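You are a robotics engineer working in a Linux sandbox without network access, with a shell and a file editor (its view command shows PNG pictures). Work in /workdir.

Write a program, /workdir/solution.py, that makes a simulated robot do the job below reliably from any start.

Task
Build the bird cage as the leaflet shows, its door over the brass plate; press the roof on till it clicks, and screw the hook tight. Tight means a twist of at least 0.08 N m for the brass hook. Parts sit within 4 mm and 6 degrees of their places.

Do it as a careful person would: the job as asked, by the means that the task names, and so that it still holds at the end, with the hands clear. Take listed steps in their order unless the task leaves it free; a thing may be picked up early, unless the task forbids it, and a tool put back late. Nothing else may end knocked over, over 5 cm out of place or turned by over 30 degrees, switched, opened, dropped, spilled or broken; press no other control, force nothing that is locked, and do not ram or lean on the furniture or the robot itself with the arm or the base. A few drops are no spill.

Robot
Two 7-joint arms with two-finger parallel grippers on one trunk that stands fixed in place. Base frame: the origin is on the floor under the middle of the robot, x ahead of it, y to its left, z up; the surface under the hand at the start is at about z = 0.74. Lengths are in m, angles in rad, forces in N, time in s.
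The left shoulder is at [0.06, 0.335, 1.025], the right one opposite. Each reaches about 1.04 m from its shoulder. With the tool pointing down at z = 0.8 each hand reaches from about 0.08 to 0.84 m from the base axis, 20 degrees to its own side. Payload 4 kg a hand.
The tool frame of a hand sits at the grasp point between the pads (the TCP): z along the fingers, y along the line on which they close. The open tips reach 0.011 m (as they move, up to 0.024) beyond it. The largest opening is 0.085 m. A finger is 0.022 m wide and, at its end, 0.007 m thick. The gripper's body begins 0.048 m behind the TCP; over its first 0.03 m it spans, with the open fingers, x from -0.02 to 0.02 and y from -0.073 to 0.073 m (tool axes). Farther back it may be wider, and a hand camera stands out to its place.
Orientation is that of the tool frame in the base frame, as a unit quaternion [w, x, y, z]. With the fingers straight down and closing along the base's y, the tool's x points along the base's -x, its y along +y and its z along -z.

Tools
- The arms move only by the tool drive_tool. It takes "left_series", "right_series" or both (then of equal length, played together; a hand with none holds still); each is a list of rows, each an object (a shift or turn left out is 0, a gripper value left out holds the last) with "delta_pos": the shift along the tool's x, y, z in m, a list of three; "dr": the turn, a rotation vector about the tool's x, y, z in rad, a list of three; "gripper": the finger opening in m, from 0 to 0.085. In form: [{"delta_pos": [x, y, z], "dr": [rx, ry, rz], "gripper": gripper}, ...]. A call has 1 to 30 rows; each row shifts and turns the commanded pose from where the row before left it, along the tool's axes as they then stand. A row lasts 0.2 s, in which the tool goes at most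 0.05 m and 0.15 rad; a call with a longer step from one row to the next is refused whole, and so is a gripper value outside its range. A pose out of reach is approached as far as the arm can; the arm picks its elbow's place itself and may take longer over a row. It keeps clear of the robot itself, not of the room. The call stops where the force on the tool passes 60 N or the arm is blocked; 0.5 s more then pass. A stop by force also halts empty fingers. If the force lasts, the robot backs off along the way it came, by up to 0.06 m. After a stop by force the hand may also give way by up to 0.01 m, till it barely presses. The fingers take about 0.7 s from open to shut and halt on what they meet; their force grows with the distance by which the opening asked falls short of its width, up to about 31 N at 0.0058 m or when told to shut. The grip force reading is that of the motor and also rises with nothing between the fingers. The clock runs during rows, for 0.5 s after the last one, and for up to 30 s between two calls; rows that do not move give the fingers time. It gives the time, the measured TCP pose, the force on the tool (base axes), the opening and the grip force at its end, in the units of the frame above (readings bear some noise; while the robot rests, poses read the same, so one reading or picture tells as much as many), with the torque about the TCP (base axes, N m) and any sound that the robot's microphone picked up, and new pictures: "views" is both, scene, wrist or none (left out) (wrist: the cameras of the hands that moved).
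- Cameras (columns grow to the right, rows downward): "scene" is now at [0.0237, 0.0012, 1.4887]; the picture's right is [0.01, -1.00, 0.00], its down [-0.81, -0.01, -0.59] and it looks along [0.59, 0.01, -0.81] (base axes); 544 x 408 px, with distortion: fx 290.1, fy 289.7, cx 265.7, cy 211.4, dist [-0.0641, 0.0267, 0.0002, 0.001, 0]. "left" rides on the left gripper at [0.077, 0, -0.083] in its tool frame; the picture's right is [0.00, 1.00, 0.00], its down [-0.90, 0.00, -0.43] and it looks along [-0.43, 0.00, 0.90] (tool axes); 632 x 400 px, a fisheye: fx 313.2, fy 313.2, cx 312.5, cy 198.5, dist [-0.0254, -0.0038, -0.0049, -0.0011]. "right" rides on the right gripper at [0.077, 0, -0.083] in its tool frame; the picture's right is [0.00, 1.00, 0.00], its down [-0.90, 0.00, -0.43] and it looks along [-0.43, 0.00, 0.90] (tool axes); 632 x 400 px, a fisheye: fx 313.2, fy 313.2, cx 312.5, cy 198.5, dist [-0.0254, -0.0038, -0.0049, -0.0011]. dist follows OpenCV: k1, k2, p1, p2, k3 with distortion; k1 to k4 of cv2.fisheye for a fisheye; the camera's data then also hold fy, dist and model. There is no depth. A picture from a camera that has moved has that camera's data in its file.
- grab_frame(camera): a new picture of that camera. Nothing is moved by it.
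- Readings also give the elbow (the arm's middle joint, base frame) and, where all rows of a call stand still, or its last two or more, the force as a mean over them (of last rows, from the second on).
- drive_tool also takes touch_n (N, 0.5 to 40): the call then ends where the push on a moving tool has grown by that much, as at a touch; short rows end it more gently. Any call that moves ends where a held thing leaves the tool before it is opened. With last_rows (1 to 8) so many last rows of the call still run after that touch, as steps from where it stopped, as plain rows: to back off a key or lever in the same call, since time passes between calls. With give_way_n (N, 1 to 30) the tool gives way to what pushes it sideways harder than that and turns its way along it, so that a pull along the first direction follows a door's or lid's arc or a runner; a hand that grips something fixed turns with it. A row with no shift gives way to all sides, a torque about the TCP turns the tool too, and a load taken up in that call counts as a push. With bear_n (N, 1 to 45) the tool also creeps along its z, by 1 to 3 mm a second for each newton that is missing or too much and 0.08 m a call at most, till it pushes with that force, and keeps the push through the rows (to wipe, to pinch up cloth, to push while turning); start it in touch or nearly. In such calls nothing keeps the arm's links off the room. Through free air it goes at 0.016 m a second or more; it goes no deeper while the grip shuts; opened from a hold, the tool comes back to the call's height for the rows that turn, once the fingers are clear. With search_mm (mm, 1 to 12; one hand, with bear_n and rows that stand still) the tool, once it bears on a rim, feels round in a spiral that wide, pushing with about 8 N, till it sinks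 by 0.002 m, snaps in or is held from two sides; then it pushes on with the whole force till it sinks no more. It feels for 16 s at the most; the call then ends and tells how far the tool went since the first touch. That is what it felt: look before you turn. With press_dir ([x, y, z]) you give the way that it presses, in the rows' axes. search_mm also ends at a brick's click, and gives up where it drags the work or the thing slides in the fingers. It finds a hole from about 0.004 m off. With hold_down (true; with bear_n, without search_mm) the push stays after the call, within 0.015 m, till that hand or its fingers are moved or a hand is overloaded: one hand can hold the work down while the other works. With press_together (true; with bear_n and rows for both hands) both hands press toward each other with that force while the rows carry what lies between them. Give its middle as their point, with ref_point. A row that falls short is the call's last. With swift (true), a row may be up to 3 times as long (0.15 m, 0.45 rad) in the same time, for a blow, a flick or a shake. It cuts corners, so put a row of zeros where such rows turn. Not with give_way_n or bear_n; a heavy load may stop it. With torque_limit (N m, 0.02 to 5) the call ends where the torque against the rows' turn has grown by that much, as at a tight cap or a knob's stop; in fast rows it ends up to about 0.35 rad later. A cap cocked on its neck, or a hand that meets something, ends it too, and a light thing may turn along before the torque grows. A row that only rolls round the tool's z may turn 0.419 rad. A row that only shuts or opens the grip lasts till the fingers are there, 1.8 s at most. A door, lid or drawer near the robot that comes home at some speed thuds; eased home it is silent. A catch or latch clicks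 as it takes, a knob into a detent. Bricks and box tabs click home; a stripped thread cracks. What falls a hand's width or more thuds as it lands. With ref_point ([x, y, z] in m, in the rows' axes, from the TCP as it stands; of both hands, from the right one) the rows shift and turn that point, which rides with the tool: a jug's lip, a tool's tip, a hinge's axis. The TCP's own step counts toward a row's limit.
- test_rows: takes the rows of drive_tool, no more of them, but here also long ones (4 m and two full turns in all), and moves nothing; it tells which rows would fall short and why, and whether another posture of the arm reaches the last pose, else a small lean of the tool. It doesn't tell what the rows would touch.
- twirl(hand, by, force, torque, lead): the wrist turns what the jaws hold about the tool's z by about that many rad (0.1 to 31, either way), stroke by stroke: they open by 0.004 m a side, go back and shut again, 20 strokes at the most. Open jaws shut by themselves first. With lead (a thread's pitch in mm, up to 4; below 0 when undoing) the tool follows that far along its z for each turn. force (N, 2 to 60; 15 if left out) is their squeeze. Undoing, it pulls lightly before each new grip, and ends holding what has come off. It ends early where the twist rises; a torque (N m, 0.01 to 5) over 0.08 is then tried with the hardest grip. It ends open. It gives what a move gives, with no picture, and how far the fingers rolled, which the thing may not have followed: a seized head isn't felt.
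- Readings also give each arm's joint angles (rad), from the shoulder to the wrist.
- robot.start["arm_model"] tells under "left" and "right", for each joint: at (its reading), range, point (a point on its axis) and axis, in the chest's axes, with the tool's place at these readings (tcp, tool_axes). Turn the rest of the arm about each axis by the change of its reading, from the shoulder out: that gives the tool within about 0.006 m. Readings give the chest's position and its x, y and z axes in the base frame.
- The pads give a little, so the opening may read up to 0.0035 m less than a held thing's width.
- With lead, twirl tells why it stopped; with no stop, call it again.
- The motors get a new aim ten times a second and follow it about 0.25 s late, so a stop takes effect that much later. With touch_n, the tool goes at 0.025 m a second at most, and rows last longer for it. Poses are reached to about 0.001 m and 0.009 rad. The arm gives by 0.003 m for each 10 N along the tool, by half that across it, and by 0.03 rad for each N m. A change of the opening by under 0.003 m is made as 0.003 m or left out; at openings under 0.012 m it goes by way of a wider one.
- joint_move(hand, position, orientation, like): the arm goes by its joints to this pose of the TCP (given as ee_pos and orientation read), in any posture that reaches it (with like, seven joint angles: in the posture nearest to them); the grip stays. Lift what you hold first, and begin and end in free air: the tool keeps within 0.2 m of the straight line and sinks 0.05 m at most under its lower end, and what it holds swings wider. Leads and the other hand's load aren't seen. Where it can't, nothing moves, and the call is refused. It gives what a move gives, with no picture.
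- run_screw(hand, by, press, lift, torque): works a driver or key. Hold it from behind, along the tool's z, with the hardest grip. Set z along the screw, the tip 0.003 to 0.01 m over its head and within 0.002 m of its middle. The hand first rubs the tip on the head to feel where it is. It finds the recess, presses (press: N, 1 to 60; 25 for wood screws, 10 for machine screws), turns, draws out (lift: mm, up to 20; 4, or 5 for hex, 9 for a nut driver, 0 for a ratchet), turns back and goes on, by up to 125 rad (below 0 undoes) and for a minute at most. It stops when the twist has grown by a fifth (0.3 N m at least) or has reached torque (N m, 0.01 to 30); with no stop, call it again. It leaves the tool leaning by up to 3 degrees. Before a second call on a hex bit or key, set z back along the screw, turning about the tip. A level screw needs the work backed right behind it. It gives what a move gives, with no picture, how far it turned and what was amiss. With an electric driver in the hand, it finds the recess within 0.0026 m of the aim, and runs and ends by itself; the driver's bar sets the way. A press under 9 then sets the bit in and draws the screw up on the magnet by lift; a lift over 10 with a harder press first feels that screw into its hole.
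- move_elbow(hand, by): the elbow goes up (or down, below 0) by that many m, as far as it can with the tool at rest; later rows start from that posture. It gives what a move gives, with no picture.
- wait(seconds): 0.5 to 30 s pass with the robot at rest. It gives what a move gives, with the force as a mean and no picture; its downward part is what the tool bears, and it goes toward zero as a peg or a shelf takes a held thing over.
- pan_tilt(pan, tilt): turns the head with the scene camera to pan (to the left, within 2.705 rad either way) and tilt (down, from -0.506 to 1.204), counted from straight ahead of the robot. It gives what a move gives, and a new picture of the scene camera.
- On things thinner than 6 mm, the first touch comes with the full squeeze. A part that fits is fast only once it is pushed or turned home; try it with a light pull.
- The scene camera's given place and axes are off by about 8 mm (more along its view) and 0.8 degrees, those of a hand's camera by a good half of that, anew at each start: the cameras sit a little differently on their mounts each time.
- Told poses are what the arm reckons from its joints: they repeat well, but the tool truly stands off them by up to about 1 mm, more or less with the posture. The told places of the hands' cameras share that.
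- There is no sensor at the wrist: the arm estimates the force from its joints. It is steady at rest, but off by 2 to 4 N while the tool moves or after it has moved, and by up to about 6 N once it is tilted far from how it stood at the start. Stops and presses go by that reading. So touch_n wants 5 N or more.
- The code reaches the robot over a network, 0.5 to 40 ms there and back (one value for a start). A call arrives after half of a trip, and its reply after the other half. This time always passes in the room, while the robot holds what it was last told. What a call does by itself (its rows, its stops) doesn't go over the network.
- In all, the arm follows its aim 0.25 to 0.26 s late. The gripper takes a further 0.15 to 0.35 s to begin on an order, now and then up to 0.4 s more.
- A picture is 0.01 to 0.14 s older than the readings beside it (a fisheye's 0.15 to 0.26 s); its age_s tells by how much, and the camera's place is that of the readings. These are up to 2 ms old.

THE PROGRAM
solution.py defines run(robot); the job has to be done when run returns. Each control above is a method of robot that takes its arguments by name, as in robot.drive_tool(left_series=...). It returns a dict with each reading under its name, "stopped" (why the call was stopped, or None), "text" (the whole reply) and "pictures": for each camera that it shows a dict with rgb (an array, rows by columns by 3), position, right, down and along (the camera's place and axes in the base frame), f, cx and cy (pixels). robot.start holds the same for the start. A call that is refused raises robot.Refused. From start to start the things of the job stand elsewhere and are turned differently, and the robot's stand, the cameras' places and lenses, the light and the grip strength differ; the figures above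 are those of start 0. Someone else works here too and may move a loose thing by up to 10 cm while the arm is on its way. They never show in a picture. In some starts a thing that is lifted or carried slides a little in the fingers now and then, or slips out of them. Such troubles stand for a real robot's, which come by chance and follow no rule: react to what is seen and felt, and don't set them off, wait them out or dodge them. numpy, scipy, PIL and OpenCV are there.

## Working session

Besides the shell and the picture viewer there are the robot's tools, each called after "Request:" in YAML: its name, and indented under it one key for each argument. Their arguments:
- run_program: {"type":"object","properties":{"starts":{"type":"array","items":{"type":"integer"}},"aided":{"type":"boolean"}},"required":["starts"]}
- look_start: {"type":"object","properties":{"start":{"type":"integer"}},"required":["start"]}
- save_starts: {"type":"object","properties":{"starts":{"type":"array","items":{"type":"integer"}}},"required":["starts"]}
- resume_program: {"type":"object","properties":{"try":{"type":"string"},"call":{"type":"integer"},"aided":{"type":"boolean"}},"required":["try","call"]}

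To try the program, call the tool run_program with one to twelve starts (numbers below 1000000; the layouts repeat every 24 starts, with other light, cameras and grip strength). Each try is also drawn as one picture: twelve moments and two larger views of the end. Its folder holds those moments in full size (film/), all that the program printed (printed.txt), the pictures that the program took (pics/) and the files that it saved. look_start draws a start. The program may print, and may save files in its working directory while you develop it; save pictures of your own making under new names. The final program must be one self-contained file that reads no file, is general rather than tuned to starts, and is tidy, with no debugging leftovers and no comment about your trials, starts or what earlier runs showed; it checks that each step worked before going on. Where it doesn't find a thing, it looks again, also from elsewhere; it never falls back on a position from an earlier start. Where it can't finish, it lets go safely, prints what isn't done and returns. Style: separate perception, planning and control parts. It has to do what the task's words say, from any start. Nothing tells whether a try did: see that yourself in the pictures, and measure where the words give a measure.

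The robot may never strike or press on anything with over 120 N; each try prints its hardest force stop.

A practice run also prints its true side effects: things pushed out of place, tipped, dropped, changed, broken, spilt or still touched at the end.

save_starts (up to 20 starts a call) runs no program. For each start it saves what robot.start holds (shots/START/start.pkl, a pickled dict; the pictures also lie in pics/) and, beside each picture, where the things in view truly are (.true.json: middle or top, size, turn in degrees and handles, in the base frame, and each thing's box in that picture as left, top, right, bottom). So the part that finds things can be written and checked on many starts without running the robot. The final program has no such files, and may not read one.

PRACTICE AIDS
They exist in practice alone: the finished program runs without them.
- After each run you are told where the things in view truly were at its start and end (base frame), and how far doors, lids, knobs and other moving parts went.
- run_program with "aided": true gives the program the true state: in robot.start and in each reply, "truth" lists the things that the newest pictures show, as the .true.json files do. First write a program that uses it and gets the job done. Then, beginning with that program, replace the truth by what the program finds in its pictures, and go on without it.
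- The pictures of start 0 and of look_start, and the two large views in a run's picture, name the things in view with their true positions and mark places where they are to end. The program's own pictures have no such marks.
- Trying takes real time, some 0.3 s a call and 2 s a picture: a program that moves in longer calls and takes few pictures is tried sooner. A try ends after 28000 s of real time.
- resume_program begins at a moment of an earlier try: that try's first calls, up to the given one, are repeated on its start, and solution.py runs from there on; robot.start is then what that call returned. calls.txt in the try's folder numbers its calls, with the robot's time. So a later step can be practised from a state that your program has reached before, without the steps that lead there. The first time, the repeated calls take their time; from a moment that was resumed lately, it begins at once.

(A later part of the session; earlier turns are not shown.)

```bash
cd /workdir && cat src/40_reach.py src/50_plans.py
```

```text
# ======================================================================================
# Planning: what the arms can reach
# ======================================================================================

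SIGN = {"left": 1, "right": -1}
UPPER_ARM, FOREARM, WRIST = 0.4208, 0.3144, 0.3095
WRIST_LIMITS = np.array([3.054, 2.042, 3.054])
SWIVELS = np.arange(-40, 51, 10) * DEG      # of the elbow about the shoulder-wrist line, from straight up
TOO_HARD = 30.0
TRAVEL_Z = 1.03

Posture = namedtuple("Posture", "strain joints elbow")


def shoulder(side):
    return np.array([0.06, 0.335 * SIGN[side], 1.025])


def wrist_of(poses):
    return poses[..., :3, 3] - WRIST * poses[..., :3, 2]


def posture(side, poses):
    """The easiest way to hold the arm through a path: its strain, first joints and elbows."""
    poses = np.reshape(poses, (-1, 4, 4))
    line = wrist_of(poses) - shoulder(side)
    span = np.linalg.norm(line, axis=1, keepdims=True)
    if span.max() > UPPER_ARM + FOREARM - 0.003 or span.min() < 0.255:
        return Posture(np.inf, None, None)
    line = line / span
    above = unit(UP - line * line[:, 2:])
    outward = np.cross(above, line) * SIGN[side]
    along = (UPPER_ARM ** 2 - FOREARM ** 2 + span ** 2) / (2 * span)
    swivel = SWIVELS[:, None, None]
    upper = along * line + np.sqrt(UPPER_ARM ** 2 - along ** 2) * (np.cos(swivel) * above + np.sin(swivel) * outward)
    fore = unit(span * line - upper)
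    hinge = unit(np.cross(upper, fore))
    hand = np.stack([np.cross(hinge, fore), hinge, fore], -2) @ (poses[:, :3, :3] * (-1, -1, 1))
    wrists = np.array([np.stack([np.arctan2(flip * hand[..., 1, 2], flip * hand[..., 0, 2]),
                                 flip * np.arccos(np.clip(hand[..., 2, 2], -1, 1)),
                                 np.arctan2(flip * hand[..., 2, 1], -flip * hand[..., 2, 0])], -1)
                       for flip in (1, -1)])
    elbows = shoulder(side) + upper
    margin = (WRIST_LIMITS - abs(np.unwrap(wrists, axis=2))).min((2, 3))
    strain = ((SWIVELS / 0.7) ** 2 + (wrists[..., 0] ** 2).max(2) / 4
              + (np.maximum(0.45 - margin, 0) / 0.12) ** 2 + np.where(margin < 0.08, np.inf, 0)
              + (np.maximum(0.3 - abs(wrists[..., 1]).min(2), 0) / 0.12) ** 2
              + (np.maximum(abs(elbows[..., 1]).max(1) - 0.48, 0) / 0.03) ** 2
              + (max(span.max() - 0.70, 0) / 0.012) ** 2 + (max(0.30 - span.min(), 0) / 0.02) ** 2)
    flip, best = np.unravel_index(strain.argmin(), strain.shape)
    joints = np.r_[shoulder_joints(unit(upper[best, 0]), fore[best, 0], line[0]), wrists[flip, best, 0]]
    joints[::2] *= SIGN[side] * np.array([-1, 1, 1, 1])
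    return Posture(strain[flip, best], joints, elbows[best])


def shoulder_joints(upper, fore, heading):
    lean = 1 if upper[:2] @ heading[:2] >= 0 else -1
    first, second = math.atan2(lean * upper[1], lean * upper[0]), lean * math.acos(upper[2])
    x, y, z = fore @ (turn("z", first / DEG) @ turn("y", second / DEG))[:3, :3]
    return first, second, math.atan2(y, x), math.acos(z)


def line_path(start, end, step=0.04, angle=7.0, long_way=False):
    """Poses along a straight way, without its start. The long way turns the other way round."""
    six = untwist(inverse(start) @ end)
    degrees = np.linalg.norm(six[3:]) / DEG
    if long_way:
        six[3:] *= 1 - 360 / degrees
        degrees = 360 - degrees
    count = max(1, math.ceil(np.linalg.norm(six[:3]) / step), math.ceil(degrees / angle))
    shares = np.arange(1, count + 1)[:, None] / count
    steps = np.tile(np.eye(4), (count, 1, 1))
    steps[:, :3, 3], steps[:, :3, :3] = shares * six[:3], Rotation.from_rotvec(shares * six[3:]).as_matrix()
    return list(start @ steps)


def drawn_in(side, pose):
    """The pose, moved level toward the shoulder till it is within easy reach."""
    line = wrist_of(pose) - shoulder(side)
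    allowed = math.sqrt(max(0.712 ** 2 - line[2] ** 2, 0))
    return shift(*line[:2] * (min(allowed / np.linalg.norm(line[:2]), 1) - 1)) @ pose


def lofted(side, pose):
    """The pose, lifted clear of all that stands on the table."""
    return drawn_in(side, raised(pose, max(TRAVEL_Z - pose[2, 3], 0)))


def viewpoint(target, azimuth, elevation, distance, roll=0):
    """The tool pose whose camera looks at target along a heading, tipped down by elevation."""
    camera = (shift(*target) @ turn("z", azimuth) @ turn("y", 90 + elevation)
              @ turn("z", roll - 90) @ shift(z=-distance))
    return camera @ inverse(MOUNT)


# ======================================================================================
# Planning: grips, transfers, views and the way of the rack
# ======================================================================================

CARRY_Z = TABLE_Z + PIN_TOP + 8 * MM    # a carried part's underside passes this high
UNSEAT = 0.05                           # a part is free of its holder this far up
BACK_OFF = 0.04                         # the last stretch to a grip runs along the fingers

# width: of the part between the pads; opening: of the fingers on their way to it;
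# poses: tool poses in the part's frame, each with its cost; turns: yaws at which the part looks the same.
Grips = namedtuple("Grips", "width opening poses turns")
Transfer = namedtuple("Transfer", "cost grip start_turn goal_turn long_way joints")


def pinch(x, y, z, width, yaw=0, lean=0, camera=1):
    """A tool pose from above with the middle of its fingertips at (x, y, z).

    It closes across the direction yaw; lean tips the wrist toward that direction,
    and camera tells whether the camera rides on that side (1) or on the other (-1).
    """
    return (shift(x * MM, y * MM, z * MM) @ turn("z", yaw) @ turn("y", lean) @ turn("z", 90 - 90 * camera)
            @ turn("x", 180) @ shift(z=-fingertip(width)))


def dip(lean):
    """How far a leaning fingertip's corner lies under its middle, in mm."""
    return 11 * abs(math.sin(lean * DEG))


PAN_GRIPS = Grips(0.003, 0.03, [(pinch(x, -68.5, 11, 0.003, 0, 0, camera), (x / 40) ** 2)
                                for x in (-20, 0, 20) for camera in (1, -1)], QUARTERS)
GRILLE_GRIPS = Grips(0.006, 0.03, [(pinch(x, 0, 142, 0.006, 0, lean, camera) @ shift(z=0.017),
                                    (x / 25) ** 2 + (lean / 30) ** 2)
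                                   for x in (-30, -15, 0, 15, 30) for lean in range(-50, 51, 5)
                                   for camera in (1, -1) if camera * lean < 25], (0,))
CUP_GRIPS = Grips(0.037, 0.06, [(pinch(-5 * math.sin(lean * DEG), 0, 13.5 + dip(lean), 0.037, 0, lean, camera),
                                 (lean / 40) ** 2)
                                for lean in (35, 45, 55) for camera in (1, -1)], range(0, 360, 10))
PERCH_GRIPS = Grips(0.012, 0.035, [(pinch(x, 0, dip(lean) - 10, 0.012, 0, lean, camera),
                                    (x / 25) ** 2 + (lean / 20) ** 2)
                                   for x in (-30, -15, 0, 15, 30) for lean in (-15, 0, 15)
                                   for camera in (1, -1)], (0, 180))
DOOR_GRIPS = Grips(0.012, 0.03, [(pinch(0, -3.5 - 11 * math.cos(lean * DEG), 56, 0.012, -90, lean, camera),
                                  ((lean - 25) / 15) ** 2)
                                 for lean in range(10, 41, 5) for camera in (1, -1)], (0,))
ROOF_GRIPS = Grips(0.027, 0.06, [(pinch(0, 0, 37, 0.027, yaw, lean, camera) @ shift(z=-dip(lean) * MM),
                                  (lean / 10) ** 2)
                                 for yaw in (0, 45) for lean in (0, 10, 20) for camera in (1, -1)], QUARTERS)
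HOOK_GRIPS = Grips(0.026, 0.04, [(pinch(0, 0, 3, 0.026), 0)], (0, 180))


class Clutter:
    """The things that a hand has to keep clear of."""

    def __init__(self, things):
        self.points = np.vstack([apply(t.pose, t.shape.cloud) for t in things if t.pose is not None])

    def clearance(self, shape, poses, limit=0.03):
        return min(shape.distance(apply(inverse(pose), self.points), limit) for pose in poses)

    def crowding(self, poses, opening):
        """A cost that grows as a hand at these poses comes near to anything."""
        room = self.clearance(hand_shape(opening), poses, 0.012)
        return ((0.012 - room) / 0.003) ** 2 if room > 1.5 * MM else np.inf


def at_height(pose, z):
    return raised(pose, z - pose[2, 3])


def carry_height(shape, goal):
    return max(CARRY_Z - shape.low[2], goal[2, 3] + 0.022)


def way_out(side, part_pose, grip, height):
    """Tool poses from a grip up to the carrying height: straight up first, then drawn in if need be."""
    low = part_pose @ grip
    high = at_height(part_pose, height) @ grip
    return [low, raised(low, min(UNSEAT, high[2, 3] - low[2, 3])), drawn_in(side, high)]


def way_in(goal, grip, height):
    return [at_height(goal, height) @ grip, goal @ grip]


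def stop_cost(side, clutter, way, opening):
    """How hard a way to or from a grip is on the arm, and how near to things it takes the hand."""
    low = min(way, key=lambda pose: pose[2, 3])
    strain = posture(side, way + [low @ shift(z=-BACK_OFF)]).strain
    if strain > TOO_HARD:
        return np.inf
    return strain + clutter.crowding([raised(low, z) for z in (0.008, 0.04, 0.08, 0.12)], opening)


def plan_transfer(side, part, goal, grips, things):
    """The easiest grip and way to take a part to its goal, or None."""
    clutter = Clutter([thing for thing in things if thing is not part])
    height = carry_height(part.shape, goal)
    options = []
    for grip, cost in grips.poses:
        ends = [(stop_cost(side, clutter, way_in(goal @ turn("z", yaw), grip, height), grips.width + 0.008), yaw)
                for yaw in grips.turns]
        if min(ends)[0] < TOO_HARD:
            starts = [(stop_cost(side, clutter, way_out(side, part.pose @ turn("z", yaw), grip, height),
                                 grips.opening), yaw) for yaw in grips.turns]
            options += [Transfer(cost + a + b, grip, turn("z", first), turn("z", last), False, None)
                        for a, first in starts for b, last in ends if a + b < TOO_HARD]
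    plans = []
    for option in sorted(options, key=lambda option: option.cost)[:60]:
        low, free, high = way_out(side, part.pose @ option.start_turn, option.grip, height)
        over, end = way_in(goal @ option.goal_turn, option.grip, height)
        rise = [pose @ inverse(option.grip) for pose in line_path(free, high, 0.03)]
        if np.linalg.norm(high[:2, 3] - low[:2, 3]) > MM and clutter.clearance(part.shape, rise) < 6 * MM:
            continue
        for long_way in (False, True)[:1 + (gap(high, over)[1] > 60)]:
            way = [lofted(side, low), low, free, high] + line_path(high, over, 0.08, 15, long_way) + [end]
            strain, joints, _ = posture(side, way)
            if strain < TOO_HARD:
                plans.append(option._replace(cost=option.cost + strain + len(way) / 20,
                                             long_way=long_way, joints=joints))
    return min(plans, key=lambda plan: plan.cost, default=None)


def grille_seat(frame, facing):
    """Where a grille stands whose y axis points into the cage, facing that many degrees from its back."""
    return frame @ turn("z", facing - 90) @ shift(0, -GROOVE, SILL)


def runner_grip(lean, camera):
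    """The tool pose that holds the front grille by its two door runners."""
    return pinch(0, -5 - 11 * math.cos(lean * DEG), 30, 0.068, -90, lean, camera)


def drag_stops(start, heading, distance, yaw):
    """The rack's poses as it is turned on the spot, drawn straight and turned again.

    Pushed sideways, the grille that serves as its handle would slide in its slot.
    """
    turned = upright(*start[:3, 3], heading)
    drawn = turned @ shift(y=-distance)
    return [start, turned, drawn, upright(*drawn[:3, 3], yaw)]


def plan_runner_grip(side, stops, handle, things):
    """The best grip on the runners for taking the rack through its stops, and the joints to begin with."""
    clutter = Clutter(things)
    places = [pose for a, b in zip(stops, stops[1:]) for pose in [a] + line_path(a, b, 0.03, 10)]
    options = []
    for lean, camera in itertools.product((35, 45, 55), (1, -1)):
        grip = runner_grip(lean, camera)
        way = [place @ handle @ grip for place in places]
        first, last = way[0] @ shift(z=-BACK_OFF), way[-1] @ shift(z=-BACK_OFF)
        strain, joints, _ = posture(side, [raised(first, 0.1), first] + way + [last, raised(last, 0.1)])
        if strain < TOO_HARD:
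            options.append((strain + clutter.crowding([first, last] + way, 0.085), grip, joints))
    cost, grip, joints = min(options, key=lambda option: option[0], default=(np.inf, None, None))
    return (grip, joints) if cost < TOO_HARD else None


def plan_drag(side, rack, front, things, price):
    """The rack's stops on a free way to the place that price likes best, or None.

    things are those that do not ride on the rack; price gives a cost for each of many rack poses.
    """
    yaws = yaw_of(rack.pose) + np.arange(-60, 61, 5)
    distances = np.arange(-18, 19) * 0.01
    drawn = np.array([[drag_stops(rack.pose, yaw, distance, yaw)[2] for distance in distances] for yaw in yaws])
    ends = np.tile(np.array([turn("z", yaw) for yaw in yaws]), (len(yaws), len(distances), 1, 1, 1))
    ends[..., 3] = drawn[:, :, None, :, 3]
    points = np.unique(np.round(Clutter(things).points[:, :2] / 0.008), axis=0) * 0.008
    points = points[np.linalg.norm(points - rack.pose[:2, 3], axis=1) < 0.35]
    room = np.array([abs((points - row[..., None, :2, 3]) @ row[..., :2, :2] - (0, 0.005)).max(-1).min(-1, initial=1)
                     for row in ends])
    mid_yaw, mid_distance = len(yaws) // 2, len(distances) // 2
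    free = room >= min(0.117, room[mid_yaw, mid_distance, mid_yaw] - MM)
    free &= (abs(ends[..., 1, 3]) < 0.42) & (ends[..., 0, 3] > 0.56) & (ends[..., 0, 3] < 0.83)
    i, j, k = np.indices(free.shape)
    costs = price(ends) + (abs(i - mid_yaw) + abs(j - mid_distance) + abs(k - i)) / 2

    def between(a, b):
        return slice(min(a, b), max(a, b) + 1)

    tried = 0
    for i, j, k in sorted(np.argwhere(free & (costs < 2 * TOO_HARD)).tolist(), key=lambda index: costs[tuple(index)]):
        if (free[mid_yaw, mid_distance, between(mid_yaw, i)].all() and free[i, between(mid_distance, j), i].all()
                and free[i, j, between(i, k)].all()):
            stops = drag_stops(rack.pose, yaws[i], distances[j], yaws[k])
            if plan_runner_grip(side, stops, inverse(rack.pose) @ front.pose, things):
                return stops
            tried += 1
            if tried == 200:
                break
    return None


def reach_price(side, rack, seats, things):
    """Prices rack poses by how hard they make it to take grilles to their seats."""
    clutter = Clutter(things)

    def price(ends):
        total = 0
        for part, seat in seats.items():
            height = carry_height(part.shape, seat)
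            lift = UNSEAT if part.shape is BACK_GRILLE else height - part.pose[2, 3]
            easiest = np.full(ends.shape[:-2], np.inf)
            for grip, cost in GRILLE_GRIPS.poses:
                cost += stop_cost(side, clutter, way_in(seat, grip, height), GRILLE_GRIPS.opening)
                if cost < TOO_HARD:
                    wrists = ends @ np.r_[wrist_of(inverse(rack.pose) @ raised(part.pose, lift) @ grip), 1]
                    span = np.linalg.norm(wrists[..., :3] - shoulder(side), axis=-1)
                    easiest = np.minimum(easiest, cost + (np.maximum(span - 0.69, 0) / 0.008) ** 2)
            total = total + np.where(easiest < 18, easiest, np.inf)
        return total
    return price


def home_price(home):
    """Prices rack poses by how far they are from home."""
    def price(ends):
        distance = np.linalg.norm(ends[..., :2, 3] - home[:2, 3], axis=-1)
        degrees = np.arccos(np.clip(ends[..., :2, 0] @ home[:2, 0], -1, 1)) / DEG
        return (distance / 0.006) ** 2 + (degrees / 4) ** 2
    return price


def body(side, pose, elbow):
    """Balls that cover an arm: their middles and radii."""
    joints = [shoulder(side), elbow, wrist_of(pose), apply(pose, (0, 0, -0.06))]
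    middles = np.vstack([np.linspace(a, b, 8) for a, b in zip(joints, joints[1:])]
                        + [apply(pose, [(0.075, 0, -0.12), (0, 0.035, -0.01), (0, -0.035, -0.01)])])
    return middles, np.r_[np.full(24, 0.058), 0.05, 0.035, 0.035]


def room_between(a, b):
    return (np.linalg.norm(a[0][:, None] - b[0], axis=2) - a[1][:, None] - b[1]).min()


def plan_view(side, target, wish, things, other_bodies, sights=()):
    """Where a hand's camera sees target as nearly as it can from wish (azimuth, elevation, distance).

    Returns the poses of its way there and the joints to begin with, or None.
    """
    clutter = Clutter(things)
    options = []
    for across, up, back, roll in itertools.product(range(-45, 46, 15), (-15, 0, 15), (0, 0.04, 0.08),
                                                    (0, 180, 45, -45, 135, -135)):
        view = viewpoint(target, wish[0] + across, wish[1] + up, wish[2] + back, roll)
        standoff = shift(*unit((view @ MOUNT)[:3, 3] - target) * 0.06) @ view
        way = [lofted(side, standoff), standoff, view]
        strain, joints, elbows = posture(side, way)
        cost = strain + (across / 20) ** 2 + (up / 15) ** 2 + back / 0.03 + (roll % 180 > 0)
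        if cost < TOO_HARD:
            options.append((cost, way, joints, elbows[-1]))
    for _, way, joints, elbow in sorted(options, key=lambda option: option[0]):
        own = body(side, way[-1], elbow)
        if all(room_between(own, other) > 0.025 for other in other_bodies) and own[0][:, 2].min() > 0.8:
            if clutter.clearance(hand_shape(0.085), way) > 0.025:
                return way, joints
    return None
```

```bash
cd /workdir && cat src/60_arm.py src/70_job.py
```

```text
# ======================================================================================
# Control: the arms
# ======================================================================================

class Trouble(Exception):
    """A step did not go as planned."""


class Rig:
    """The robot and its newest readings."""

    def __init__(self, robot):
        self.robot = robot
        self.readings = dict(robot.start)

    def call(self, control, **arguments):
        try:
            reply = getattr(self.robot, control)(**arguments)
        except self.robot.Refused as refusal:
            raise Trouble(f"the robot refused {control}: {refusal}") from refusal
        self.readings.update(reply)
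        return reply


class Arm:
    """One arm. Its aim is the pose last commanded."""
    WIDE = 0.085

    def __init__(self, rig, side):
        self.rig, self.side = rig, side
        self.camera = Camera(side)
        self.aim = self.pose

    def reading(self, name):
        return np.array(self.rig.readings[f"{self.side}_{name}"])

    @property
    def pose(self):
        pose = shift(*self.reading("ee_pos"))
        pose[:3, :3] = Rotation.from_quat(np.roll(self.reading("orientation"), -1)).as_matrix()
        return pose

    @property
    def opening(self):
        return float(self.reading("gripper_width"))

    @property
    def hand(self):
        return Thing("hand", hand_shape(round(self.opening, 3)), self.pose)

    def _play(self, rows, **options):
        return self.rig.call("drive_tool", **{f"{self.side}_series": rows}, **options)

    def follow(self, path, opening=None, **options):
        """Drives through the poses, one to a row. Returns why it stopped, or None."""
        steps = [untwist(inverse(a) @ b) for a, b in zip([self.aim] + path, path)]
        rows = [{"delta_pos": step[:3].tolist(), "dr": step[3:].tolist()} for step in steps]
        if opening is not None:
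            rows[0]["gripper"] = float(opening)
        self.aim = path[-1]
        for first in range(0, len(rows), 30):
            stopped = self._play(rows[first:first + 30], **options)["stopped"]
            if stopped:
                self.aim = self.pose
                return stopped
        if "bear_n" in options or "give_way_n" in options or gap(self.aim, self.pose)[0] > 5 * MM:
            self.aim = self.pose
        return None

    def move(self, goal, step=0.04, angle=7.0, **options):
        return self.follow(line_path(self.aim, goal, step, angle), **options)

    def settle(self, goal):
        """A short move that also takes up the arm's tracking error."""
        self.move(goal, 0.01, 2)
        distance, degrees = gap(self.pose, goal)
        if distance > 0.3 * MM or degrees > 0.15:
            self.move(goal @ inverse(self.pose) @ self.aim)

    def travel(self, goal, joints=None):
        """Goes by the joints, so that it arrives in a chosen posture."""
        joints = posture(self.side, goal).joints if joints is None else joints
        if joints is None:
            raise Trouble(f"the {self.side} arm cannot reach its next pose")
        quaternion = np.roll(Rotation.from_matrix(goal[:3, :3]).as_quat(), 1)
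        reply = self.rig.call("joint_move", hand=self.side, position=goal[:3, 3].tolist(),
                              orientation=quaternion.tolist(), like=joints.tolist())
        self.aim = self.pose if reply["stopped"] else goal
        if gap(self.pose, goal)[0] > 10 * MM:
            raise Trouble(f"the {self.side} arm was stopped on its way: {reply['stopped']}")

    def grip(self, opening):
        self._play([{"gripper": float(opening)}])
        return self.opening

    def look(self):
        self.rig.call("wait", seconds=0.5)
        reply = self.rig.call("grab_frame", camera=self.side)
        return Picture(reply["pictures"][self.side], self.camera, self.opening)


# ======================================================================================
# Control: the assembly
# ======================================================================================

# seat: gives the part's goal; entry: how far above it the part first meets what receives it;
# receivers: the parts that it goes into, with their play; slip: its play in the fingers (tool axes);
# view: azimuth, elevation and distance from which the other hand watches.
Step = namedtuple("Step", "part grips seat entry receivers slip view")

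FLAT_SLIP = spread(3, 0.8, 3, 0.4, 2.5, 0.4)
ROUND_SLIP = spread(3, 0.8, 3, 1.5, 3, 1.5)
IN_GROOVES = spread(0.7, 0.4, 0.3, 0.15, 0.1, 0.15)


class Job:
    def __init__(self, robot):
        self.rig = Rig(robot)
        self.arms = {side: Arm(self.rig, side) for side in SIGN}
        self.scene = Scene()
        self.rack_home = None

    def other(self, arm):
        return self.arms["left" if arm.side == "right" else "right"]

    def arm_for(self, thing):
        return self.arms["left" if thing.pose[1, 3] > self.scene.frame.pose[1, 3] else "right"]

    # ------------------------------------------------------------------ getting about

    def rise(self, arm):
        if arm.aim[2, 3] < TRAVEL_Z - 5 * MM:
            arm.move(lofted(arm.side, arm.aim))

    def park(self, arm):
        rest = shift(0.33, 0.38 * SIGN[arm.side], 1.14) @ turn("x", 180)
        if gap(arm.aim, rest)[0] > 0.01:
            self.rise(arm)
            arm.travel(rest)

    def clear_hands(self):
        """Lifts both hands and brings in one that stands over or beyond the railing."""
        for arm in self.arms.values():
            if abs(arm.aim[1, 3]) > 0.45:
                arm.move(at_height(arm.aim, 1.2))
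                arm.move(shift(y=0.36 * SIGN[arm.side] - arm.aim[1, 3]) @ arm.aim)
            elif arm.aim[2, 3] < 1.08:
                arm.move(at_height(arm.aim, 1.08))

    def take_view(self, arm, target, wish, bodies=(), things=()):
        """Brings a hand's camera to look at target. Returns the way back, or None if there is no such view."""
        plan = plan_view(arm.side, target, wish, self.scene.things + list(things), bodies)
        if plan is None:
            return None
        way, joints = plan
        self.rise(arm)
        arm.travel(way[0], joints)
        arm.follow(line_path(way[0], way[1]) + line_path(way[1], way[2]), opening=Arm.WIDE)
        return way[1]

    # ------------------------------------------------------------------ looking

    def survey(self):
        scene = self.scene
        self.clear_hands()
        for arm in self.arms.values():
            self.park(arm)
        self.find_all()
        middle = scene.frame.pose[:3, 3] + (0, 0, 0.08)
        pictures = []
        for arm in self.arms.values():
            sign = SIGN[arm.side]
            for azimuth, elevation, roll in ((-10, 55, 180), (-75, 55, 135), (-35, 65, 0)):
                arm.travel(lofted(arm.side, viewpoint(middle, sign * azimuth, elevation, 0.36, sign * roll)))
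                pictures.append(arm.look())
            self.park(arm)
        if not scene.calibrate(pictures):
            raise Trouble("the cameras could not be calibrated on the frame")

    def locate(self, arm, thing, play):
        if not self.scene.adjust(self.scene.company(thing), [arm.look()], play):
            raise Trouble(f"the {thing.name} is not where it was")

    # ------------------------------------------------------------------ one part

    def plan(self, arm, step):
        return plan_transfer(arm.side, step.part, step.seat(), step.grips, self.scene.things)

    def take(self, arm, step, plan):
        """Grips the part and lifts it to the carrying height."""
        part, grips = step.part, step.grips

        def tool():
            return part.pose @ plan.start_turn @ plan.grip

        self.rise(arm)
        arm.travel(lofted(arm.side, tool()), plan.joints)
        arm.grip(grips.opening)
        self.locate(arm, part, ROUGH)
        arm.move(raised(tool() @ shift(z=-BACK_OFF), 0.01))
        self.locate(arm, part, FINE)
        if len(self.scene.company(part)) > 1:
            self.scene.adjust([part], [arm.look()], spread(3, 0.7, 0, 0, 0, 0.5))
        arm.move(tool() @ shift(z=-BACK_OFF))
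        if arm.move(tool(), 0.005, touch_n=9):
            raise Trouble(f"the hand met something on its way to the {part.name}")
        if abs(arm.grip(0) - grips.width) > 2.5 * MM:
            raise Trouble(f"the fingers did not close on the {part.name}")
        low, free, high = way_out(arm.side, part.pose @ plan.start_turn, plan.grip, carry_height(part.shape, step.seat()))
        self.scene.taken(part)
        stopped = arm.follow(line_path(low, free, 0.01) + line_path(free, high, 0.025))
        part.pose = arm.pose @ inverse(plan.grip)
        if stopped:
            raise Trouble(f"the {part.name} was lost while lifting: {stopped}")

    def carry(self, arm, step, path, **options):
        hold = inverse(arm.pose) @ step.part.pose
        stopped = arm.follow(path, **options)
        step.part.pose = arm.pose @ hold
        return stopped

    def bring(self, arm, step, place):
        """Moves the hand so that the held part comes to this place."""
        hold = inverse(arm.pose) @ step.part.pose
        arm.settle(place @ inverse(hold))
        step.part.pose = arm.pose @ hold

    def sight(self, arm, step, watching):
        pictures = [arm.look()] + [self.other(arm).look()] * watching
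        if not self.scene.sight(step.part, arm.pose, step.slip, step.receivers, pictures, [arm.hand]):
            raise Trouble(f"the {step.part.name} is not seen in the hand")

    def install(self, step):
        part = step.part
        arm = self.arm_for(part)
        helper = self.other(arm)
        plan = self.plan(arm, step)
        if plan is None:
            raise Trouble(f"there is no way to take the {part.name} to its place")

        def goal(above=0.0):
            return raised(step.seat() @ plan.goal_turn, above)

        self.park(helper)
        self.take(arm, step, plan)
        over = at_height(goal(), carry_height(part.shape, goal()))
        way = line_path(arm.aim, over @ plan.grip, 0.03, 6, plan.long_way)
        stops = way[len(way) // 2::3] + [way[-1], goal() @ plan.grip]
        bodies = [body(arm.side, pose, elbow) for pose, elbow in zip(stops, posture(arm.side, stops).elbow)]
        loads = [Thing("load", part.shape, pose @ inverse(plan.grip)) for pose in stops]
        way_back = self.take_view(helper, goal(step.entry)[:3, 3] + (0, 0, 0.02), step.view, bodies, loads)
        if self.carry(arm, step, way):
            raise Trouble(f"the {part.name} was lost on its way")
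        self.carry(arm, step, line_path(arm.aim, goal(step.entry + 0.016) @ plan.grip, 0.02))
        for _ in range(4):
            self.sight(arm, step, way_back is not None)
            place = goal(step.entry + 0.004)
            corners = np.array([part.shape.low, part.shape.high])
            miss = np.linalg.norm((apply(part.pose, corners) - apply(place, corners))[:, :2], axis=1).max()
            if miss < 0.4 * MM and part.pose[2, 3] < place[2, 3] + 3 * MM:
                break
            self.bring(arm, step, place)
        self.lower(arm, step, goal)
        arm.grip(step.grips.width + 0.008)
        arm.move(arm.aim @ shift(z=-BACK_OFF), 0.01)
        self.check(arm, step, goal, way_back is not None)
        self.rise(arm)
        if way_back is not None:
            helper.move(way_back)

    def lower(self, arm, step, goal):
        def sink(height, pace, force):
            path = line_path(arm.aim, raised(arm.aim, goal(height)[2, 3] - step.part.pose[2, 3]), pace)
            return self.carry(arm, step, path, touch_n=force)

        stopped = sink(max(step.entry - 0.008, 0), 0.0015, 6)
        if not stopped and step.entry > 0.02:
            stopped = sink(0.005, 0.005, 10)
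        if not stopped:
            sink(-0.002, 0.0015, 6)
        if step.part.pose[2, 3] > goal(0.004)[2, 3]:
            raise Trouble(f"the {step.part.name} did not go in")

    def check(self, arm, step, goal, watching):
        pictures = [arm.look()] + [self.other(arm).look()] * watching
        part = step.part
        if not self.scene.sight(part, part.pose, spread(2, 2, 2, 1.5, 1.5, 1.5), {}, pictures, [arm.hand]):
            raise Trouble(f"the {part.name} is not seen in its place")

    # ------------------------------------------------------------------ the rack

    def drag_rack(self, price):
        scene = self.scene
        rack, front, arm = scene.rack, scene.front, self.arm_for(scene.rack)
        riders = scene.company(rack)
        others = [thing for thing in scene.things if thing not in riders]
        stops = plan_drag(arm.side, rack, front, others, price)
        if stops is None:
            return False
        handle = inverse(rack.pose) @ front.pose
        grip, joints = plan_runner_grip(arm.side, stops, handle, others)
        self.park(self.other(arm))
        self.rise(arm)
        near = front.pose @ grip @ shift(z=-BACK_OFF)
        arm.travel(lofted(arm.side, near), joints)
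        arm.move(raised(near, 0.03), opening=Arm.WIDE)
        picture = arm.look()
        if not scene.adjust(riders, [picture], ROUGH):
            raise Trouble("the grille rack is not where it was")
        scene.adjust([front], [picture], spread(3, 0.7, 0, 0, 0, 0.5))
        arm.move(front.pose @ grip @ shift(z=-BACK_OFF))
        if arm.move(front.pose @ grip, 0.005, touch_n=9) or abs(arm.grip(0) - 0.068) > 3 * MM:
            raise Trouble("the fingers did not close on the door runners")
        group = Group(riders, rack.pose)
        hold = inverse(rack.pose) @ arm.aim
        way = [pose @ hold for a, b in zip([rack.pose] + stops[1:], stops[1:]) for pose in line_path(a, b, 0.008, 2.5)]
        arm.follow(way)
        group.pose = upright(*(arm.pose @ inverse(hold))[:2, 3], TABLE_Z, yaw_of(arm.pose @ inverse(hold)))
        group.commit()
        arm.grip(Arm.WIDE)
        arm.move(arm.aim @ shift(z=-BACK_OFF), 0.02)
        arm.move(raised(arm.aim, 0.03))
        picture = arm.look()
        scene.adjust([front], [picture], spread(2, 2, 0, 0, 0, 2))
        scene.adjust([thing for thing in riders if thing is not front], [picture], spread(5, 2, 0, 0, 0, 3))
        self.rise(arm)
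        return True

    def fit_grilles(self, steps):
        """Puts in the grilles that stand behind the front one, moving their rack where they are out of reach."""
        scene = self.scene
        self.rack_home = scene.rack.pose
        for index, step in enumerate(steps):
            arm = self.arm_for(step.part)
            plan = self.plan(arm, step)
            if plan is None or plan.cost > 18:
                others = [thing for thing in scene.things if thing not in scene.company(scene.rack)]
                for last in range(len(steps), index, -1):
                    seats = {later.part: later.seat() for later in steps[index:last]}
                    if self.drag_rack(reach_price(arm.side, scene.rack, seats, others)):
                        break
            self.install(step)
        if gap(scene.rack.pose, self.rack_home)[0] > 0.015 or gap(scene.rack.pose, self.rack_home)[1] > 10:
            self.drag_rack(home_price(self.rack_home))

    # ------------------------------------------------------------------ the leaflet

    def steps(self):
        scene = self.scene
        frame = scene.frame

        def grille_step(part, facing):
            return Step(part, GRILLE_GRIPS, lambda: grille_seat(frame.pose, facing), POST_TOP - SILL, {},
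                        FLAT_SLIP, (45, 35, 0.26))

        def cup_step(part, side):
            return Step(part, CUP_GRIPS, lambda: scene.back.pose @ shift(*(RING * (side, 1, 1) - (0, 0, 9.5)) * MM),
                        0.011, {scene.back: IN_GROOVES}, ROUND_SLIP, (-45, 50, 0.24))

        return {
            "pan": Step(scene.pan, PAN_GRIPS, lambda: frame.pose @ shift(z=RECESS), SILL - RECESS, {},
                        spread(3, 1, 3, 2, 2, 0.5), (45, 55, 0.32)),
            "side1": grille_step(scene.sides[0], 90), "side2": grille_step(scene.sides[1], -90),
            "back": grille_step(scene.back, 180),
            "cup1": cup_step(scene.cups[0], 1), "cup2": cup_step(scene.cups[1], -1),
            "perch": Step(scene.perch, PERCH_GRIPS, lambda: frame.pose @ turn("z", 90) @ shift(z=SILL + 0.074),
                          0.014, {side: IN_GROOVES for side in scene.sides}, spread(3, 0.8, 2, 0.2, 2.5, 0.5),
                          (15, 40, 0.26)),
            "front": grille_step(scene.front, 0),
            "door": Step(scene.door, DOOR_GRIPS, lambda: scene.front.pose @ shift(0, -0.0065, 0.016), 0.054,
                         {scene.front: IN_GROOVES}, ROUND_SLIP, (-60, 45, 0.2)),
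            "roof": Step(scene.roof, ROOF_GRIPS, lambda: frame.pose @ shift(z=POST_TOP), PIN_TOP - POST_TOP, {},
                         spread(3, 1, 3, 1.5, 2.5, 2), (-45, 35, 0.3)),
            "hook": Step(scene.hook, HOOK_GRIPS, lambda: scene.roof.pose @ shift(z=0.052), 0.011,
                         {scene.roof: spread(0.7, 0.7, 0.5, 0.2, 0.2, 0.3)}, spread(3, 0.8, 2, 1.5, 2.5, 4),
                         (-70, 15, 0.19)),
        }
```

```bash
cd /workdir && cat dev/debug.py dev/truth.py dev/aid.py dev/e7.py dev/build.py dev/lib.py
```

```text
# ---------------------------------------------------------------- development only
import pickle, time, sys, traceback
np.set_printoptions(suppress=True, precision=2, linewidth=200)
_log = open('log.txt', 'w')
def log(*a): print(*a, file=_log, flush=True)
def mmdeg(T): return untwist(T) / spread(1, 1, 1, 1, 1, 1)
def xyzyaw(T): return 'None' if T is None else '(%.4f %.4f %.4f y%.2f t%.2f)' % (*T[:3, 3], yaw_of(T), tilt_of(T))
_KN = {'time', 'chest position', 'chest axes', 'head pan, tilt', 'truth'}
DEV = {'calls': 0, 'pics': 0, 'truth': {}, 'tag': '', 'things': None}
_call = Rig.call
def _dev_call(self, control, **a):
    DEV['calls'] += 1
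    try: r = _call(self, control, **a)
    except Trouble as e: log('   REFUSED', e); raise
    extra = [l for l in r['text'].split('\n') if l.split(':')[0] not in _KN and not l.startswith(('left_', 'right_', 'picture')) and 'joints allow' not in l]
    if control == 'grab_frame':
        cam = a['camera']; d = dict(r['pictures'][cam]); d['cam'] = cam; d['truth'] = r.get('truth'); d['tag'] = DEV['tag']
        d['state'] = {k: v for k, v in self.readings.items() if k not in ('pictures', 'arm_model', 'truth')}
        if DEV['things']: d['things'] = {t.name: t.pose for t in DEV['things']}
        name = 'p%03d' % DEV['pics']; DEV['pics'] += 1; DEV['last'] = d
        pickle.dump(d, open(name + '.pkl', 'wb')); log('  #%d' % DEV['calls'], name, cam, DEV['tag'])
    elif control != 'wait':
        for h in ('left', 'right'):
            if a.get('hand') == h or h + '_series' in a:
                opts = {k: v for k, v in a.items() if k not in ('hand', 'position', 'orientation', 'like') and 'series' not in k}
                log('  #%d' % DEV['calls'], h[0], control[:5], len(a.get(h + '_series', [])), opts or '', r[h + '_ee_pos'], 'F', r[h + '_contact_force'], r[h + '_torque'], 'w', r[h + '_gripper_width'],
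                    'q', np.array(r[h + '_joint angles']), 'ey %.2f' % r[h + '_elbow'][1], 't', r['time'])
    if extra and control != 'grab_frame': log('      >>', ' | '.join(extra)[:400])
    return r
Rig.call = _dev_call
def snap(arm, tag):
    DEV['tag'] = tag; p = arm.look(); DEV['tag'] = ''; return p
def _wrap(cls, name, before=None, after=None):
    f = getattr(cls, name)
    def g(self, *a, **k):
        if before: before(self, *a, **k)
        t = time.process_time(); r = f(self, *a, **k)
        if after: after(self, r, time.process_time() - t, *a, **k)
        return r
    setattr(cls, name, g)
def _fit_done(fit, r, t, *a, **k):
    out = []
    for item, six in zip(fit.free, (fit.state * fit.scale).reshape(-1, 6)):
        if not isinstance(item, Picture): out.append('%s %s' % (item.name, np.round(six / spread(1, 1, 1, 1, 1, 1), 1)))
    sup = ' '.join('%s:' % th.name + '/'.join('%.2f' % fit.support(th, p) for p in fit.pictures) for th in fit.targets)
    log('     FIT', sup, '|', ' '.join(out), 'n', sum(len(t.points) for t in fit.traces))
    ims = []
    for P in fit.pictures:
        im = P.data['rgb']; im = np.clip(im * min(2.0, 110 / np.median(im)), 0, 255).astype(np.uint8); im = cv2.resize(im, None, fx=2, fy=2, interpolation=cv2.INTER_CUBIC)
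        for tr, f in zip(fit.traces, fit.found):
            if tr.picture is P:
                for p, ok in zip((P.project(apply(tr.thing.pose, tr.points))[0] + .5) * 2 - .5, f): cv2.circle(im, (int(p[0] * 16), int(p[1] * 16)), 16, (0, 255, 0) if ok else (255, 0, 0), -1, cv2.LINE_AA, 4)
        ims.append(im[::-1, ::-1] if P.data['down'][2] > 0 else im)
    DEV['fits'] = DEV.get('fits', 0) + 1
    if len({i.shape for i in ims}) == 1: cv2.imwrite('f%03d_p%03d.jpg' % (DEV['fits'], DEV['pics'] - 1), np.vstack(ims)[:, :, ::-1])
_wrap(Fit, 'refine', after=_fit_done)
for _n in ('install', 'take', 'lower', 'check'):
    _wrap(Job, _n, before=lambda self, *a, _n=_n, **k: (log('==', _n, [x.part.name for x in a if isinstance(x, Step)]), DEV.update(tag=_n + ' ' + [x.part.name for x in a if isinstance(x, Step)][0]), dump(self) if _n == 'install' else 0))
_wrap(Job, 'drag_rack', before=lambda self, *a: (log('== drag'), DEV.update(tag='drag')))
_wrap(Job, 'bring', before=lambda self, arm, step, place: log('     BRING', np.round(mmdeg(inverse(place) @ step.part.pose), 2)))
_wrap(Job, 'lower', after=lambda self, r, t, arm, step, goal: log('     LOWERED', np.round(mmdeg(inverse(goal()) @ step.part.pose), 2)))
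_wrap(Job, 'check', after=lambda self, r, t, arm, step, goal, w: log('     CHECK', np.round(mmdeg(inverse(goal()) @ step.part.pose), 2), xyzyaw(step.part.pose)))
_wrap(Job, '__init__', after=lambda self, r, t, robot: DEV.update(things=self.scene.things))
def dump(job):
    s = job.scene
    st = {'poses': {t.name: t.pose for t in s.things}, 'holders': {h.name: [p.name for p in ps] for h, ps in s.holders.items()}, 'cams': {k: a.camera.pose for k, a in job.arms.items()}, 'rack_home': job.rack_home}
    pickle.dump(st, open('state_%03d.pkl' % DEV['calls'], 'wb'))
def restore(job, st):
    s = job.scene; by = {t.name: t for t in s.things}
    for n, p in st['poses'].items(): by[n].pose = np.array(p)
    s.holders = {by[h]: [by[p] for p in ps] for h, ps in st['holders'].items()}
    for k, p in st['cams'].items(): job.arms[k].camera.pose = np.array(p)
    job.rack_home = None if st['rack_home'] is None else np.array(st['rack_home'])
def truth_poses(T):
    """name -> list of poses"""
    out={}
    for t in T:
        n=t['name']; x,y,z=t['centre']; yaw=t['yaw']; f=t['foot_top_z'][0]
        off={'side grille':7,'back grille':20.5,'front grille':-5,'sliding door':-9}.get(n,0)
        if n=='cage frame': yaw+=90
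        if n=='wooden perch': f=z
        P=upright(x,y,f,yaw)@shift(0,-off*MM,0)
        L=out.setdefault(n,[])
        if not any(gap(P,Q)[0]<.005 for Q in L): L.append(P)
    return out
def shot_truth(s):
    import json
    T=[]
    for c in('scene','left','right'): T+=json.load(open(f'/workdir/shots/{s}/pics/000_{c}.true.json'))['things']
    return truth_poses(T)
def truth_things(P):
    W={}
    def add(k,shape,pose): W[k]=Thing(k,shape,pose)
    add('frame',FRAME,P['cage frame'][0]); add('pan',PAN,P['floor pan'][0]); add('roof',ROOF,P['cage roof'][0])
    if 'grille holder' in P: rack=P['grille holder'][0]
    else: rack=P['front grille'][0]@shift(0,-SLOTS[0],-SHELF)
    add('rack',RACK,rack)
    for k,sh,sl in zip(('front','side1','side2','back'),(FRONT_GRILLE,SIDE_GRILLE,SIDE_GRILLE,BACK_GRILLE),SLOTS): add(k,sh,rack@shift(0,sl,SHELF))
    add('perch',PERCH,P['wooden perch'][0]); add('pholder',PERCH_HOLDER,raised(P['wooden perch'][0],-.032))
    add('door',DOOR,P['sliding door'][0]); add('dholder',DOOR_HOLDER,P['door holder'][0] if 'door holder' in P else P['sliding door'][0]@shift(.025,0,-.018)); add('hook',HOOK,P['brass hook'][0])
    for i,c in enumerate(P['seed cup']): add('cup%d'%(i+1),CUP,c)
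    return W
exec_truth = True
def _find_all(self):
    T = list(self.rig.robot.start['truth']) + list(self.rig.call('grab_frame', camera='scene')['truth'])
    W = truth_things(truth_poses(T)); s = self.scene
    for k, t in dict(frame=s.frame, pan=s.pan, rack=s.rack, front=s.front, side1=s.sides[0], side2=s.sides[1], back=s.back, cup1=s.cups[0], cup2=s.cups[1], perch=s.perch, pholder=s.perch_holder, door=s.door, dholder=s.door_holder, roof=s.roof, hook=s.hook).items():
        t.pose = W[k].pose
Job.find_all = _find_all
def run(robot):
    job = Job(robot)
    try:
        job.survey()
        S = job.steps()
        job.install(S['pan'])
        job.fit_grilles([S['side1'], S['side2'], S['back']])
        for k in ('cup1', 'cup2', 'perch', 'front', 'door', 'roof'): job.install(S[k])
    except Trouble as e:
        print('TROUBLE', e); log('TROUBLE', e)
    dump(job)
"""build.py [final | experiment.py ...]"""
import glob,sys
s=''.join(open(f).read() for f in sorted(glob.glob('/workdir/src/*.py'))).rstrip()+'\n'
if sys.argv[1:]!=['final']:
    s+=open('/workdir/dev/debug.py').read()
    for f in sys.argv[1:]: s+='\n'+open(f).read()
compile(s,'solution.py','exec'); open('/workdir/solution.py','w').write(s); print(len(s.splitlines()),'lines')
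import glob,pickle,sys,os
for _f in sorted(glob.glob('/workdir/src/*.py')): exec(compile(open(_f).read(),_f,'exec'))
np.set_printoptions(suppress=True,precision=2,linewidth=170)
def load(p): return pickle.load(open(p,'rb'))
def path(p):
    if p.endswith('.pkl'): return p
    r,n=p.split('/'); return glob.glob(f'/workdir/runs/{int(r):03d}_*/{n}.pkl')[0]
def pic(p,cams):
    d=load(path(p)); h=d['cam']; P=Picture(d,cams[h],d['state'].get(h+'_gripper_width')); P.name=p; return P
def save(p,im): cv2.imwrite(p,np.ascontiguousarray(im[:,:,::-1]))
def sheet(ims,n=3,p='/workdir/pics/v.png'):
    H=max(i.shape[0] for i in ims);W=max(i.shape[1] for i in ims)
    ims=[np.pad(i,((0,H-i.shape[0]+2),(0,W-i.shape[1]+2),(0,0))) for i in ims]
    while len(ims)%n: ims.append(ims[0]*0)
    save(p,np.vstack([np.hstack(ims[i:i+n]) for i in range(0,len(ims),n)]))
def overlay(fit,P,s=2,crop=None,size=None,only=None):
    tr=[(t,f) for t,f in zip(fit.traces,fit.found) if t.picture is P]
    im=P.data['rgb']; g=min(2.0,110/np.median(im)); im=np.clip(im*g,0,255).astype(np.uint8)
    x0=y0=0
    if crop:
        px=np.vstack([t.pixels for t,f in tr if only is None or t.thing in only] or [np.array([[0,0],[631,399]])]); lo=np.maximum(px.min(0)-12,0).astype(int); hi=(px.max(0)+12).astype(int)
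        x0,y0=lo; im=im[y0:hi[1],x0:hi[0]]; s=min(size/max(im.shape[:2]),6)
    im=cv2.resize(im,None,fx=s,fy=s,interpolation=cv2.INTER_CUBIC)
    for t,f in tr:
        px=(P.project(apply(t.thing.pose,t.points))[0]-(x0,y0)+0.5)*s-0.5
        for p,ok in zip(px,f): cv2.circle(im,(int(p[0]*16),int(p[1]*16)),16,(0,255,0) if ok else (255,0,0),-1,cv2.LINE_AA,4)
    return im[::-1,::-1].copy() if P.pads is not None else im
def mmdeg(T): return untwist(T)/spread(1,1,1,1,1,1)
def grid(P,T,w,h,px=500,step=10,o2=(0,0),plane='xy',off=0,label='',gain=None):
    """rectified view of a plane of pose T (mm)"""
    res=w/px; U,V=np.meshgrid(o2[0]-w/2+np.arange(px)*res,o2[1]+h/2-np.arange(int(h/res))*res)
    L=np.full(U.shape+(3,),float(off)); L[...,'xyz'.index(plane[0])]=U; L[...,'xyz'.index(plane[1])]=V
    im=P.sample(P.project(apply(T,L*MM))[0]); im=np.clip(im*(gain or min(2.5,120/np.median(im))),0,255).astype(np.uint8); H=im.shape[0]
    us=np.arange(np.ceil((o2[0]-w/2)/step),(o2[0]+w/2)/step)*step; vs=np.arange(np.ceil((o2[1]-h/2)/step),(o2[1]+h/2)/step)*step
    k=max(1,int(np.ceil(30*res/step)))
    for u in us:
        X=int(round((u-o2[0]+w/2)/res))
        if round(u/step)%k==0: cv2.putText(im,'%d'%u,(X-10,H-4),0,0.36,(255,255,0),1)
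        for v in vs: cv2.drawMarker(im,(X,int(round((h/2-(v-o2[1]))/res))),(0,255,255),cv2.MARKER_CROSS,4,1)
    for v in vs: cv2.putText(im,'%d'%v,(1,int(round((h/2-(v-o2[1]))/res))+4),0,0.36,(255,255,0),1)
    cv2.putText(im,label,(40,14),0,0.5,(255,255,255),1)
    return im

from scipy.spatial import cKDTree
def dimfit(pics,items,scenery,free,fingers=False,rounds=4,widths=(2.0,1.5,1.0),sig=2.0,fixed=(),show=True):
    """items: list of (things, builder, dims dict). Fits dims with poses."""
    targets=[t for th,_,_ in items for t in th]
    fit=Fit(pics,targets,scenery,free,fingers)
    keys=[(i,k) for i,(_,_,d) in enumerate(items) for k in d if k not in fixed]
    d0={ik:items[ik[0]][2][ik[1]] for ik in keys}
    for r in range(rounds):
        for th,b,d in items:
            s=b(**d)
            for t in th: t.shape=s
        band=widths if r<rounds-2 else (1.0,0.8,0.7)
        fit._trace(math.ceil(3*band[0]))
        pert={ik:items[ik[0]][1](**{**items[ik[0]][2],ik[1]:items[ik[0]][2][ik[1]]+1e-5}) for ik in keys}
        JD=[]
        for tr in fit.traces:
            J=np.zeros((len(tr.points),len(keys)))
            if tr.thing in targets:
                eye=apply(inverse(tr.thing.pose),tr.picture.view[:3,3]); E=tr.thing.shape.edges(eye)[0]
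                idx=cKDTree(E).query(tr.points)[1]; g=tr.linearise()[2]@tr.thing.pose[:3,:3]
                for j,ik in enumerate(keys):
                    if tr.thing in items[ik[0]][0]:
                        E2=pert[ik].edges(eye)[0]
                        if len(E2)!=len(E): continue
                        J[:,j]=(((E2-E)[idx]/1e-5)*g).sum(1)
            JD.append(J)
        JD=np.vstack(JD)*sig
        ev=np.vstack([t.evidence for t in fit.traces]); pl=np.vstack([t.places for t in fit.traces])
        x0=np.array([(items[i][2][k]-d0[i,k])/sig for i,k in keys]); x=x0.copy(); n=len(fit.state)
        for w in np.repeat(band,2):
            off,rows=fit._linearise(); off=off+JD@(x-x0); A=np.c_[rows,JD]
            ms=pl-off[:,None]; W=ev*np.exp(-0.5*(ms/w)**2); best=np.arange(len(A)),W.argmax(1); m,wt=ms[best],W[best]
            H=A.T@(A*wt[:,None])+np.eye(A.shape[1]); st=np.r_[fit.state,x]; st=st+np.linalg.solve(H,A.T@(wt*m)-st)
            fit._set(st[:n]); x=st[n:]
        for (i,k),v in zip(keys,x): items[i][2][k]=d0[i,k]+v*sig
    sd=np.sqrt(np.diag(np.linalg.inv(H)))[n:]*sig
    for th,b,d in items:
        s=b(**d)
        for t in th: t.shape=s
    if show: print(' '.join(f'{k}={items[i][2][k]:.1f}({s:.1f})' for (i,k),s in zip(keys,sd)),' rms',np.sqrt((wt*m*m).sum()/wt.sum()).round(2))
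    return fit.refine((1.0,0.8))
def wireframe(P,things,scenery,centre,size,px=440,gain=None,draw=True,label=''):
    """a zoomed virtual pinhole view at centre (size m wide) with the model's visible edges"""
    eye=P.view[:3,3]; z=unit(np.array(centre)-eye); x=unit(np.cross(z,UP if abs(z[2])<.97 else [1,0,0])); y=np.cross(z,x); D=np.linalg.norm(centre-eye)
    U,V=np.meshgrid(*[(np.arange(px)-px/2)*size/px]*2)
    im=P.sample(P.project(np.array(centre)+U[...,None]*x+V[...,None]*y)[0]); im=np.clip(im*(gain or min(3,115/np.median(im))),0,255).astype(np.uint8)
    for t in things if draw else []:
        s=Shape(t.shape.solids,size/MM/70); pts=apply(t.pose,s.edges(apply(inverse(t.pose),eye))[0]); r=pts-eye
        uv=np.c_[r@x,r@y]/(r@z)[:,None]*D*px/size+px/2; k=((uv>0)&(uv<px)).all(1); r,uv=r[k],uv[k]
        if not len(r): continue
        dep=first_hits(list({*scenery,t}),eye,unit(r))[0]
        for p in uv[dep>np.linalg.norm(r,axis=1)-0.0004]: cv2.circle(im,(int(p[0]*16),int(p[1]*16)),10,(0,255,255),-1,cv2.LINE_AA,4)
    cv2.putText(im,label or P.name,(4,14),0,0.45,(255,255,0),1)
    return im
def show(names,n=3,s=1.0,gain=None):
    ims=[]
    for nm in names:
        d=load(path(nm)); im=d['rgb']; g=gain or min(2.0,110/np.median(im)); im=np.clip(im*g,0,255).astype(np.uint8)
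        if d['down'][2]>0: im=im[::-1,::-1]
        im=cv2.resize(im,None,fx=s,fy=s,interpolation=cv2.INTER_CUBIC); cv2.putText(im,nm+' '+d.get('tag',''),(4,14),0,0.5,(255,255,0),1); ims.append(im)
    sheet(ims,n)
def cams0():
    cams={h:Camera(h) for h in('left','right')}
    cams['left'].pose=twist(spread(2.8,2.2,-1.8,-.48,-.54,0)); cams['right'].pose=twist(spread(-.5,-6,-2.8,-.36,.1,.32)); return cams
def toolpose(nm,h):
    s=load(path(nm))['state']; T=shift(*s[h+'_ee_pos']); T[:3,:3]=Rotation.from_quat(np.roll(s[h+'_orientation'],-1)).as_matrix(); return T
```

Request:
run_program:
  starts: [0]
  aided: true

```text
start 0: the program ran to its end; ended at 119 s after 33 calls; force stops 0; side effects: none; picture: runs/009_start0/film.png
truly, at the start (base frame, m): side grille middle [0.72, 0.22, 0.832], turned -92.0 degrees; side grille middle [0.775, 0.218, 0.832], turned -92.0 degrees; back grille middle [0.844, 0.216, 0.832], turned -92.0 degrees; front grille middle [0.659, 0.222, 0.832], turned -92.0 degrees; sliding door middle [0.466, -0.299, 0.794], turned -90.0 degrees; floor pan middle [0.557, 0.195, 0.751], turned -89.0 degrees; wooden perch middle [0.511, 0.378, 0.772], turned -86.0 degrees; seed cup middle [0.48, -0.171, 0.755], turned -105.0 degrees; seed cup middle [0.55, -0.269, 0.755], turned -101.0 degrees; cage roof middle [0.728, -0.295, 0.771], turned -78.0 degrees; brass hook middle [0.476, -0.369, 0.79], turned 0.0 degrees; door holder middle [0.475, -0.324, 0.761], turned -90.0 degrees; perch holder middle [0.511, 0.378, 0.757], turned -86.0 degrees; cage frame middle [0.615, -0.02, 0.834], turned -90.0 degrees
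truly, at the end (base frame, m): side grille middle [0.72, 0.22, 0.832], turned -92.0 degrees; side grille middle [0.775, 0.218, 0.832], turned -92.0 degrees; back grille middle [0.844, 0.216, 0.832], turned -92.0 degrees; front grille middle [0.659, 0.222, 0.832], turned -92.0 degrees; sliding door middle [0.466, -0.299, 0.794], turned -90.0 degrees; floor pan middle [0.498, 0.199, 0.751], turned -89.0 degrees; wooden perch middle [0.511, 0.378, 0.772], turned -86.0 degrees; seed cup middle [0.48, -0.171, 0.755], turned -105.0 degrees; seed cup middle [0.55, -0.269, 0.755], turned -101.0 degrees; cage roof middle [0.728, -0.295, 0.771], turned -78.0 degrees; brass hook middle [0.476, -0.369, 0.79], turned 0.0 degrees; perch holder middle [0.511, 0.378, 0.757], turned -86.0 degrees; cage frame middle [0.615, -0.02, 0.834], turned -90.0 degrees; grille holder middle [0.748, 0.219, 0.765], turned -92.0 degrees; door holder middle [0.475, -0.324, 0.761], turned -90.0 degrees
TROUBLE the fingers did not close on the floor pan
```

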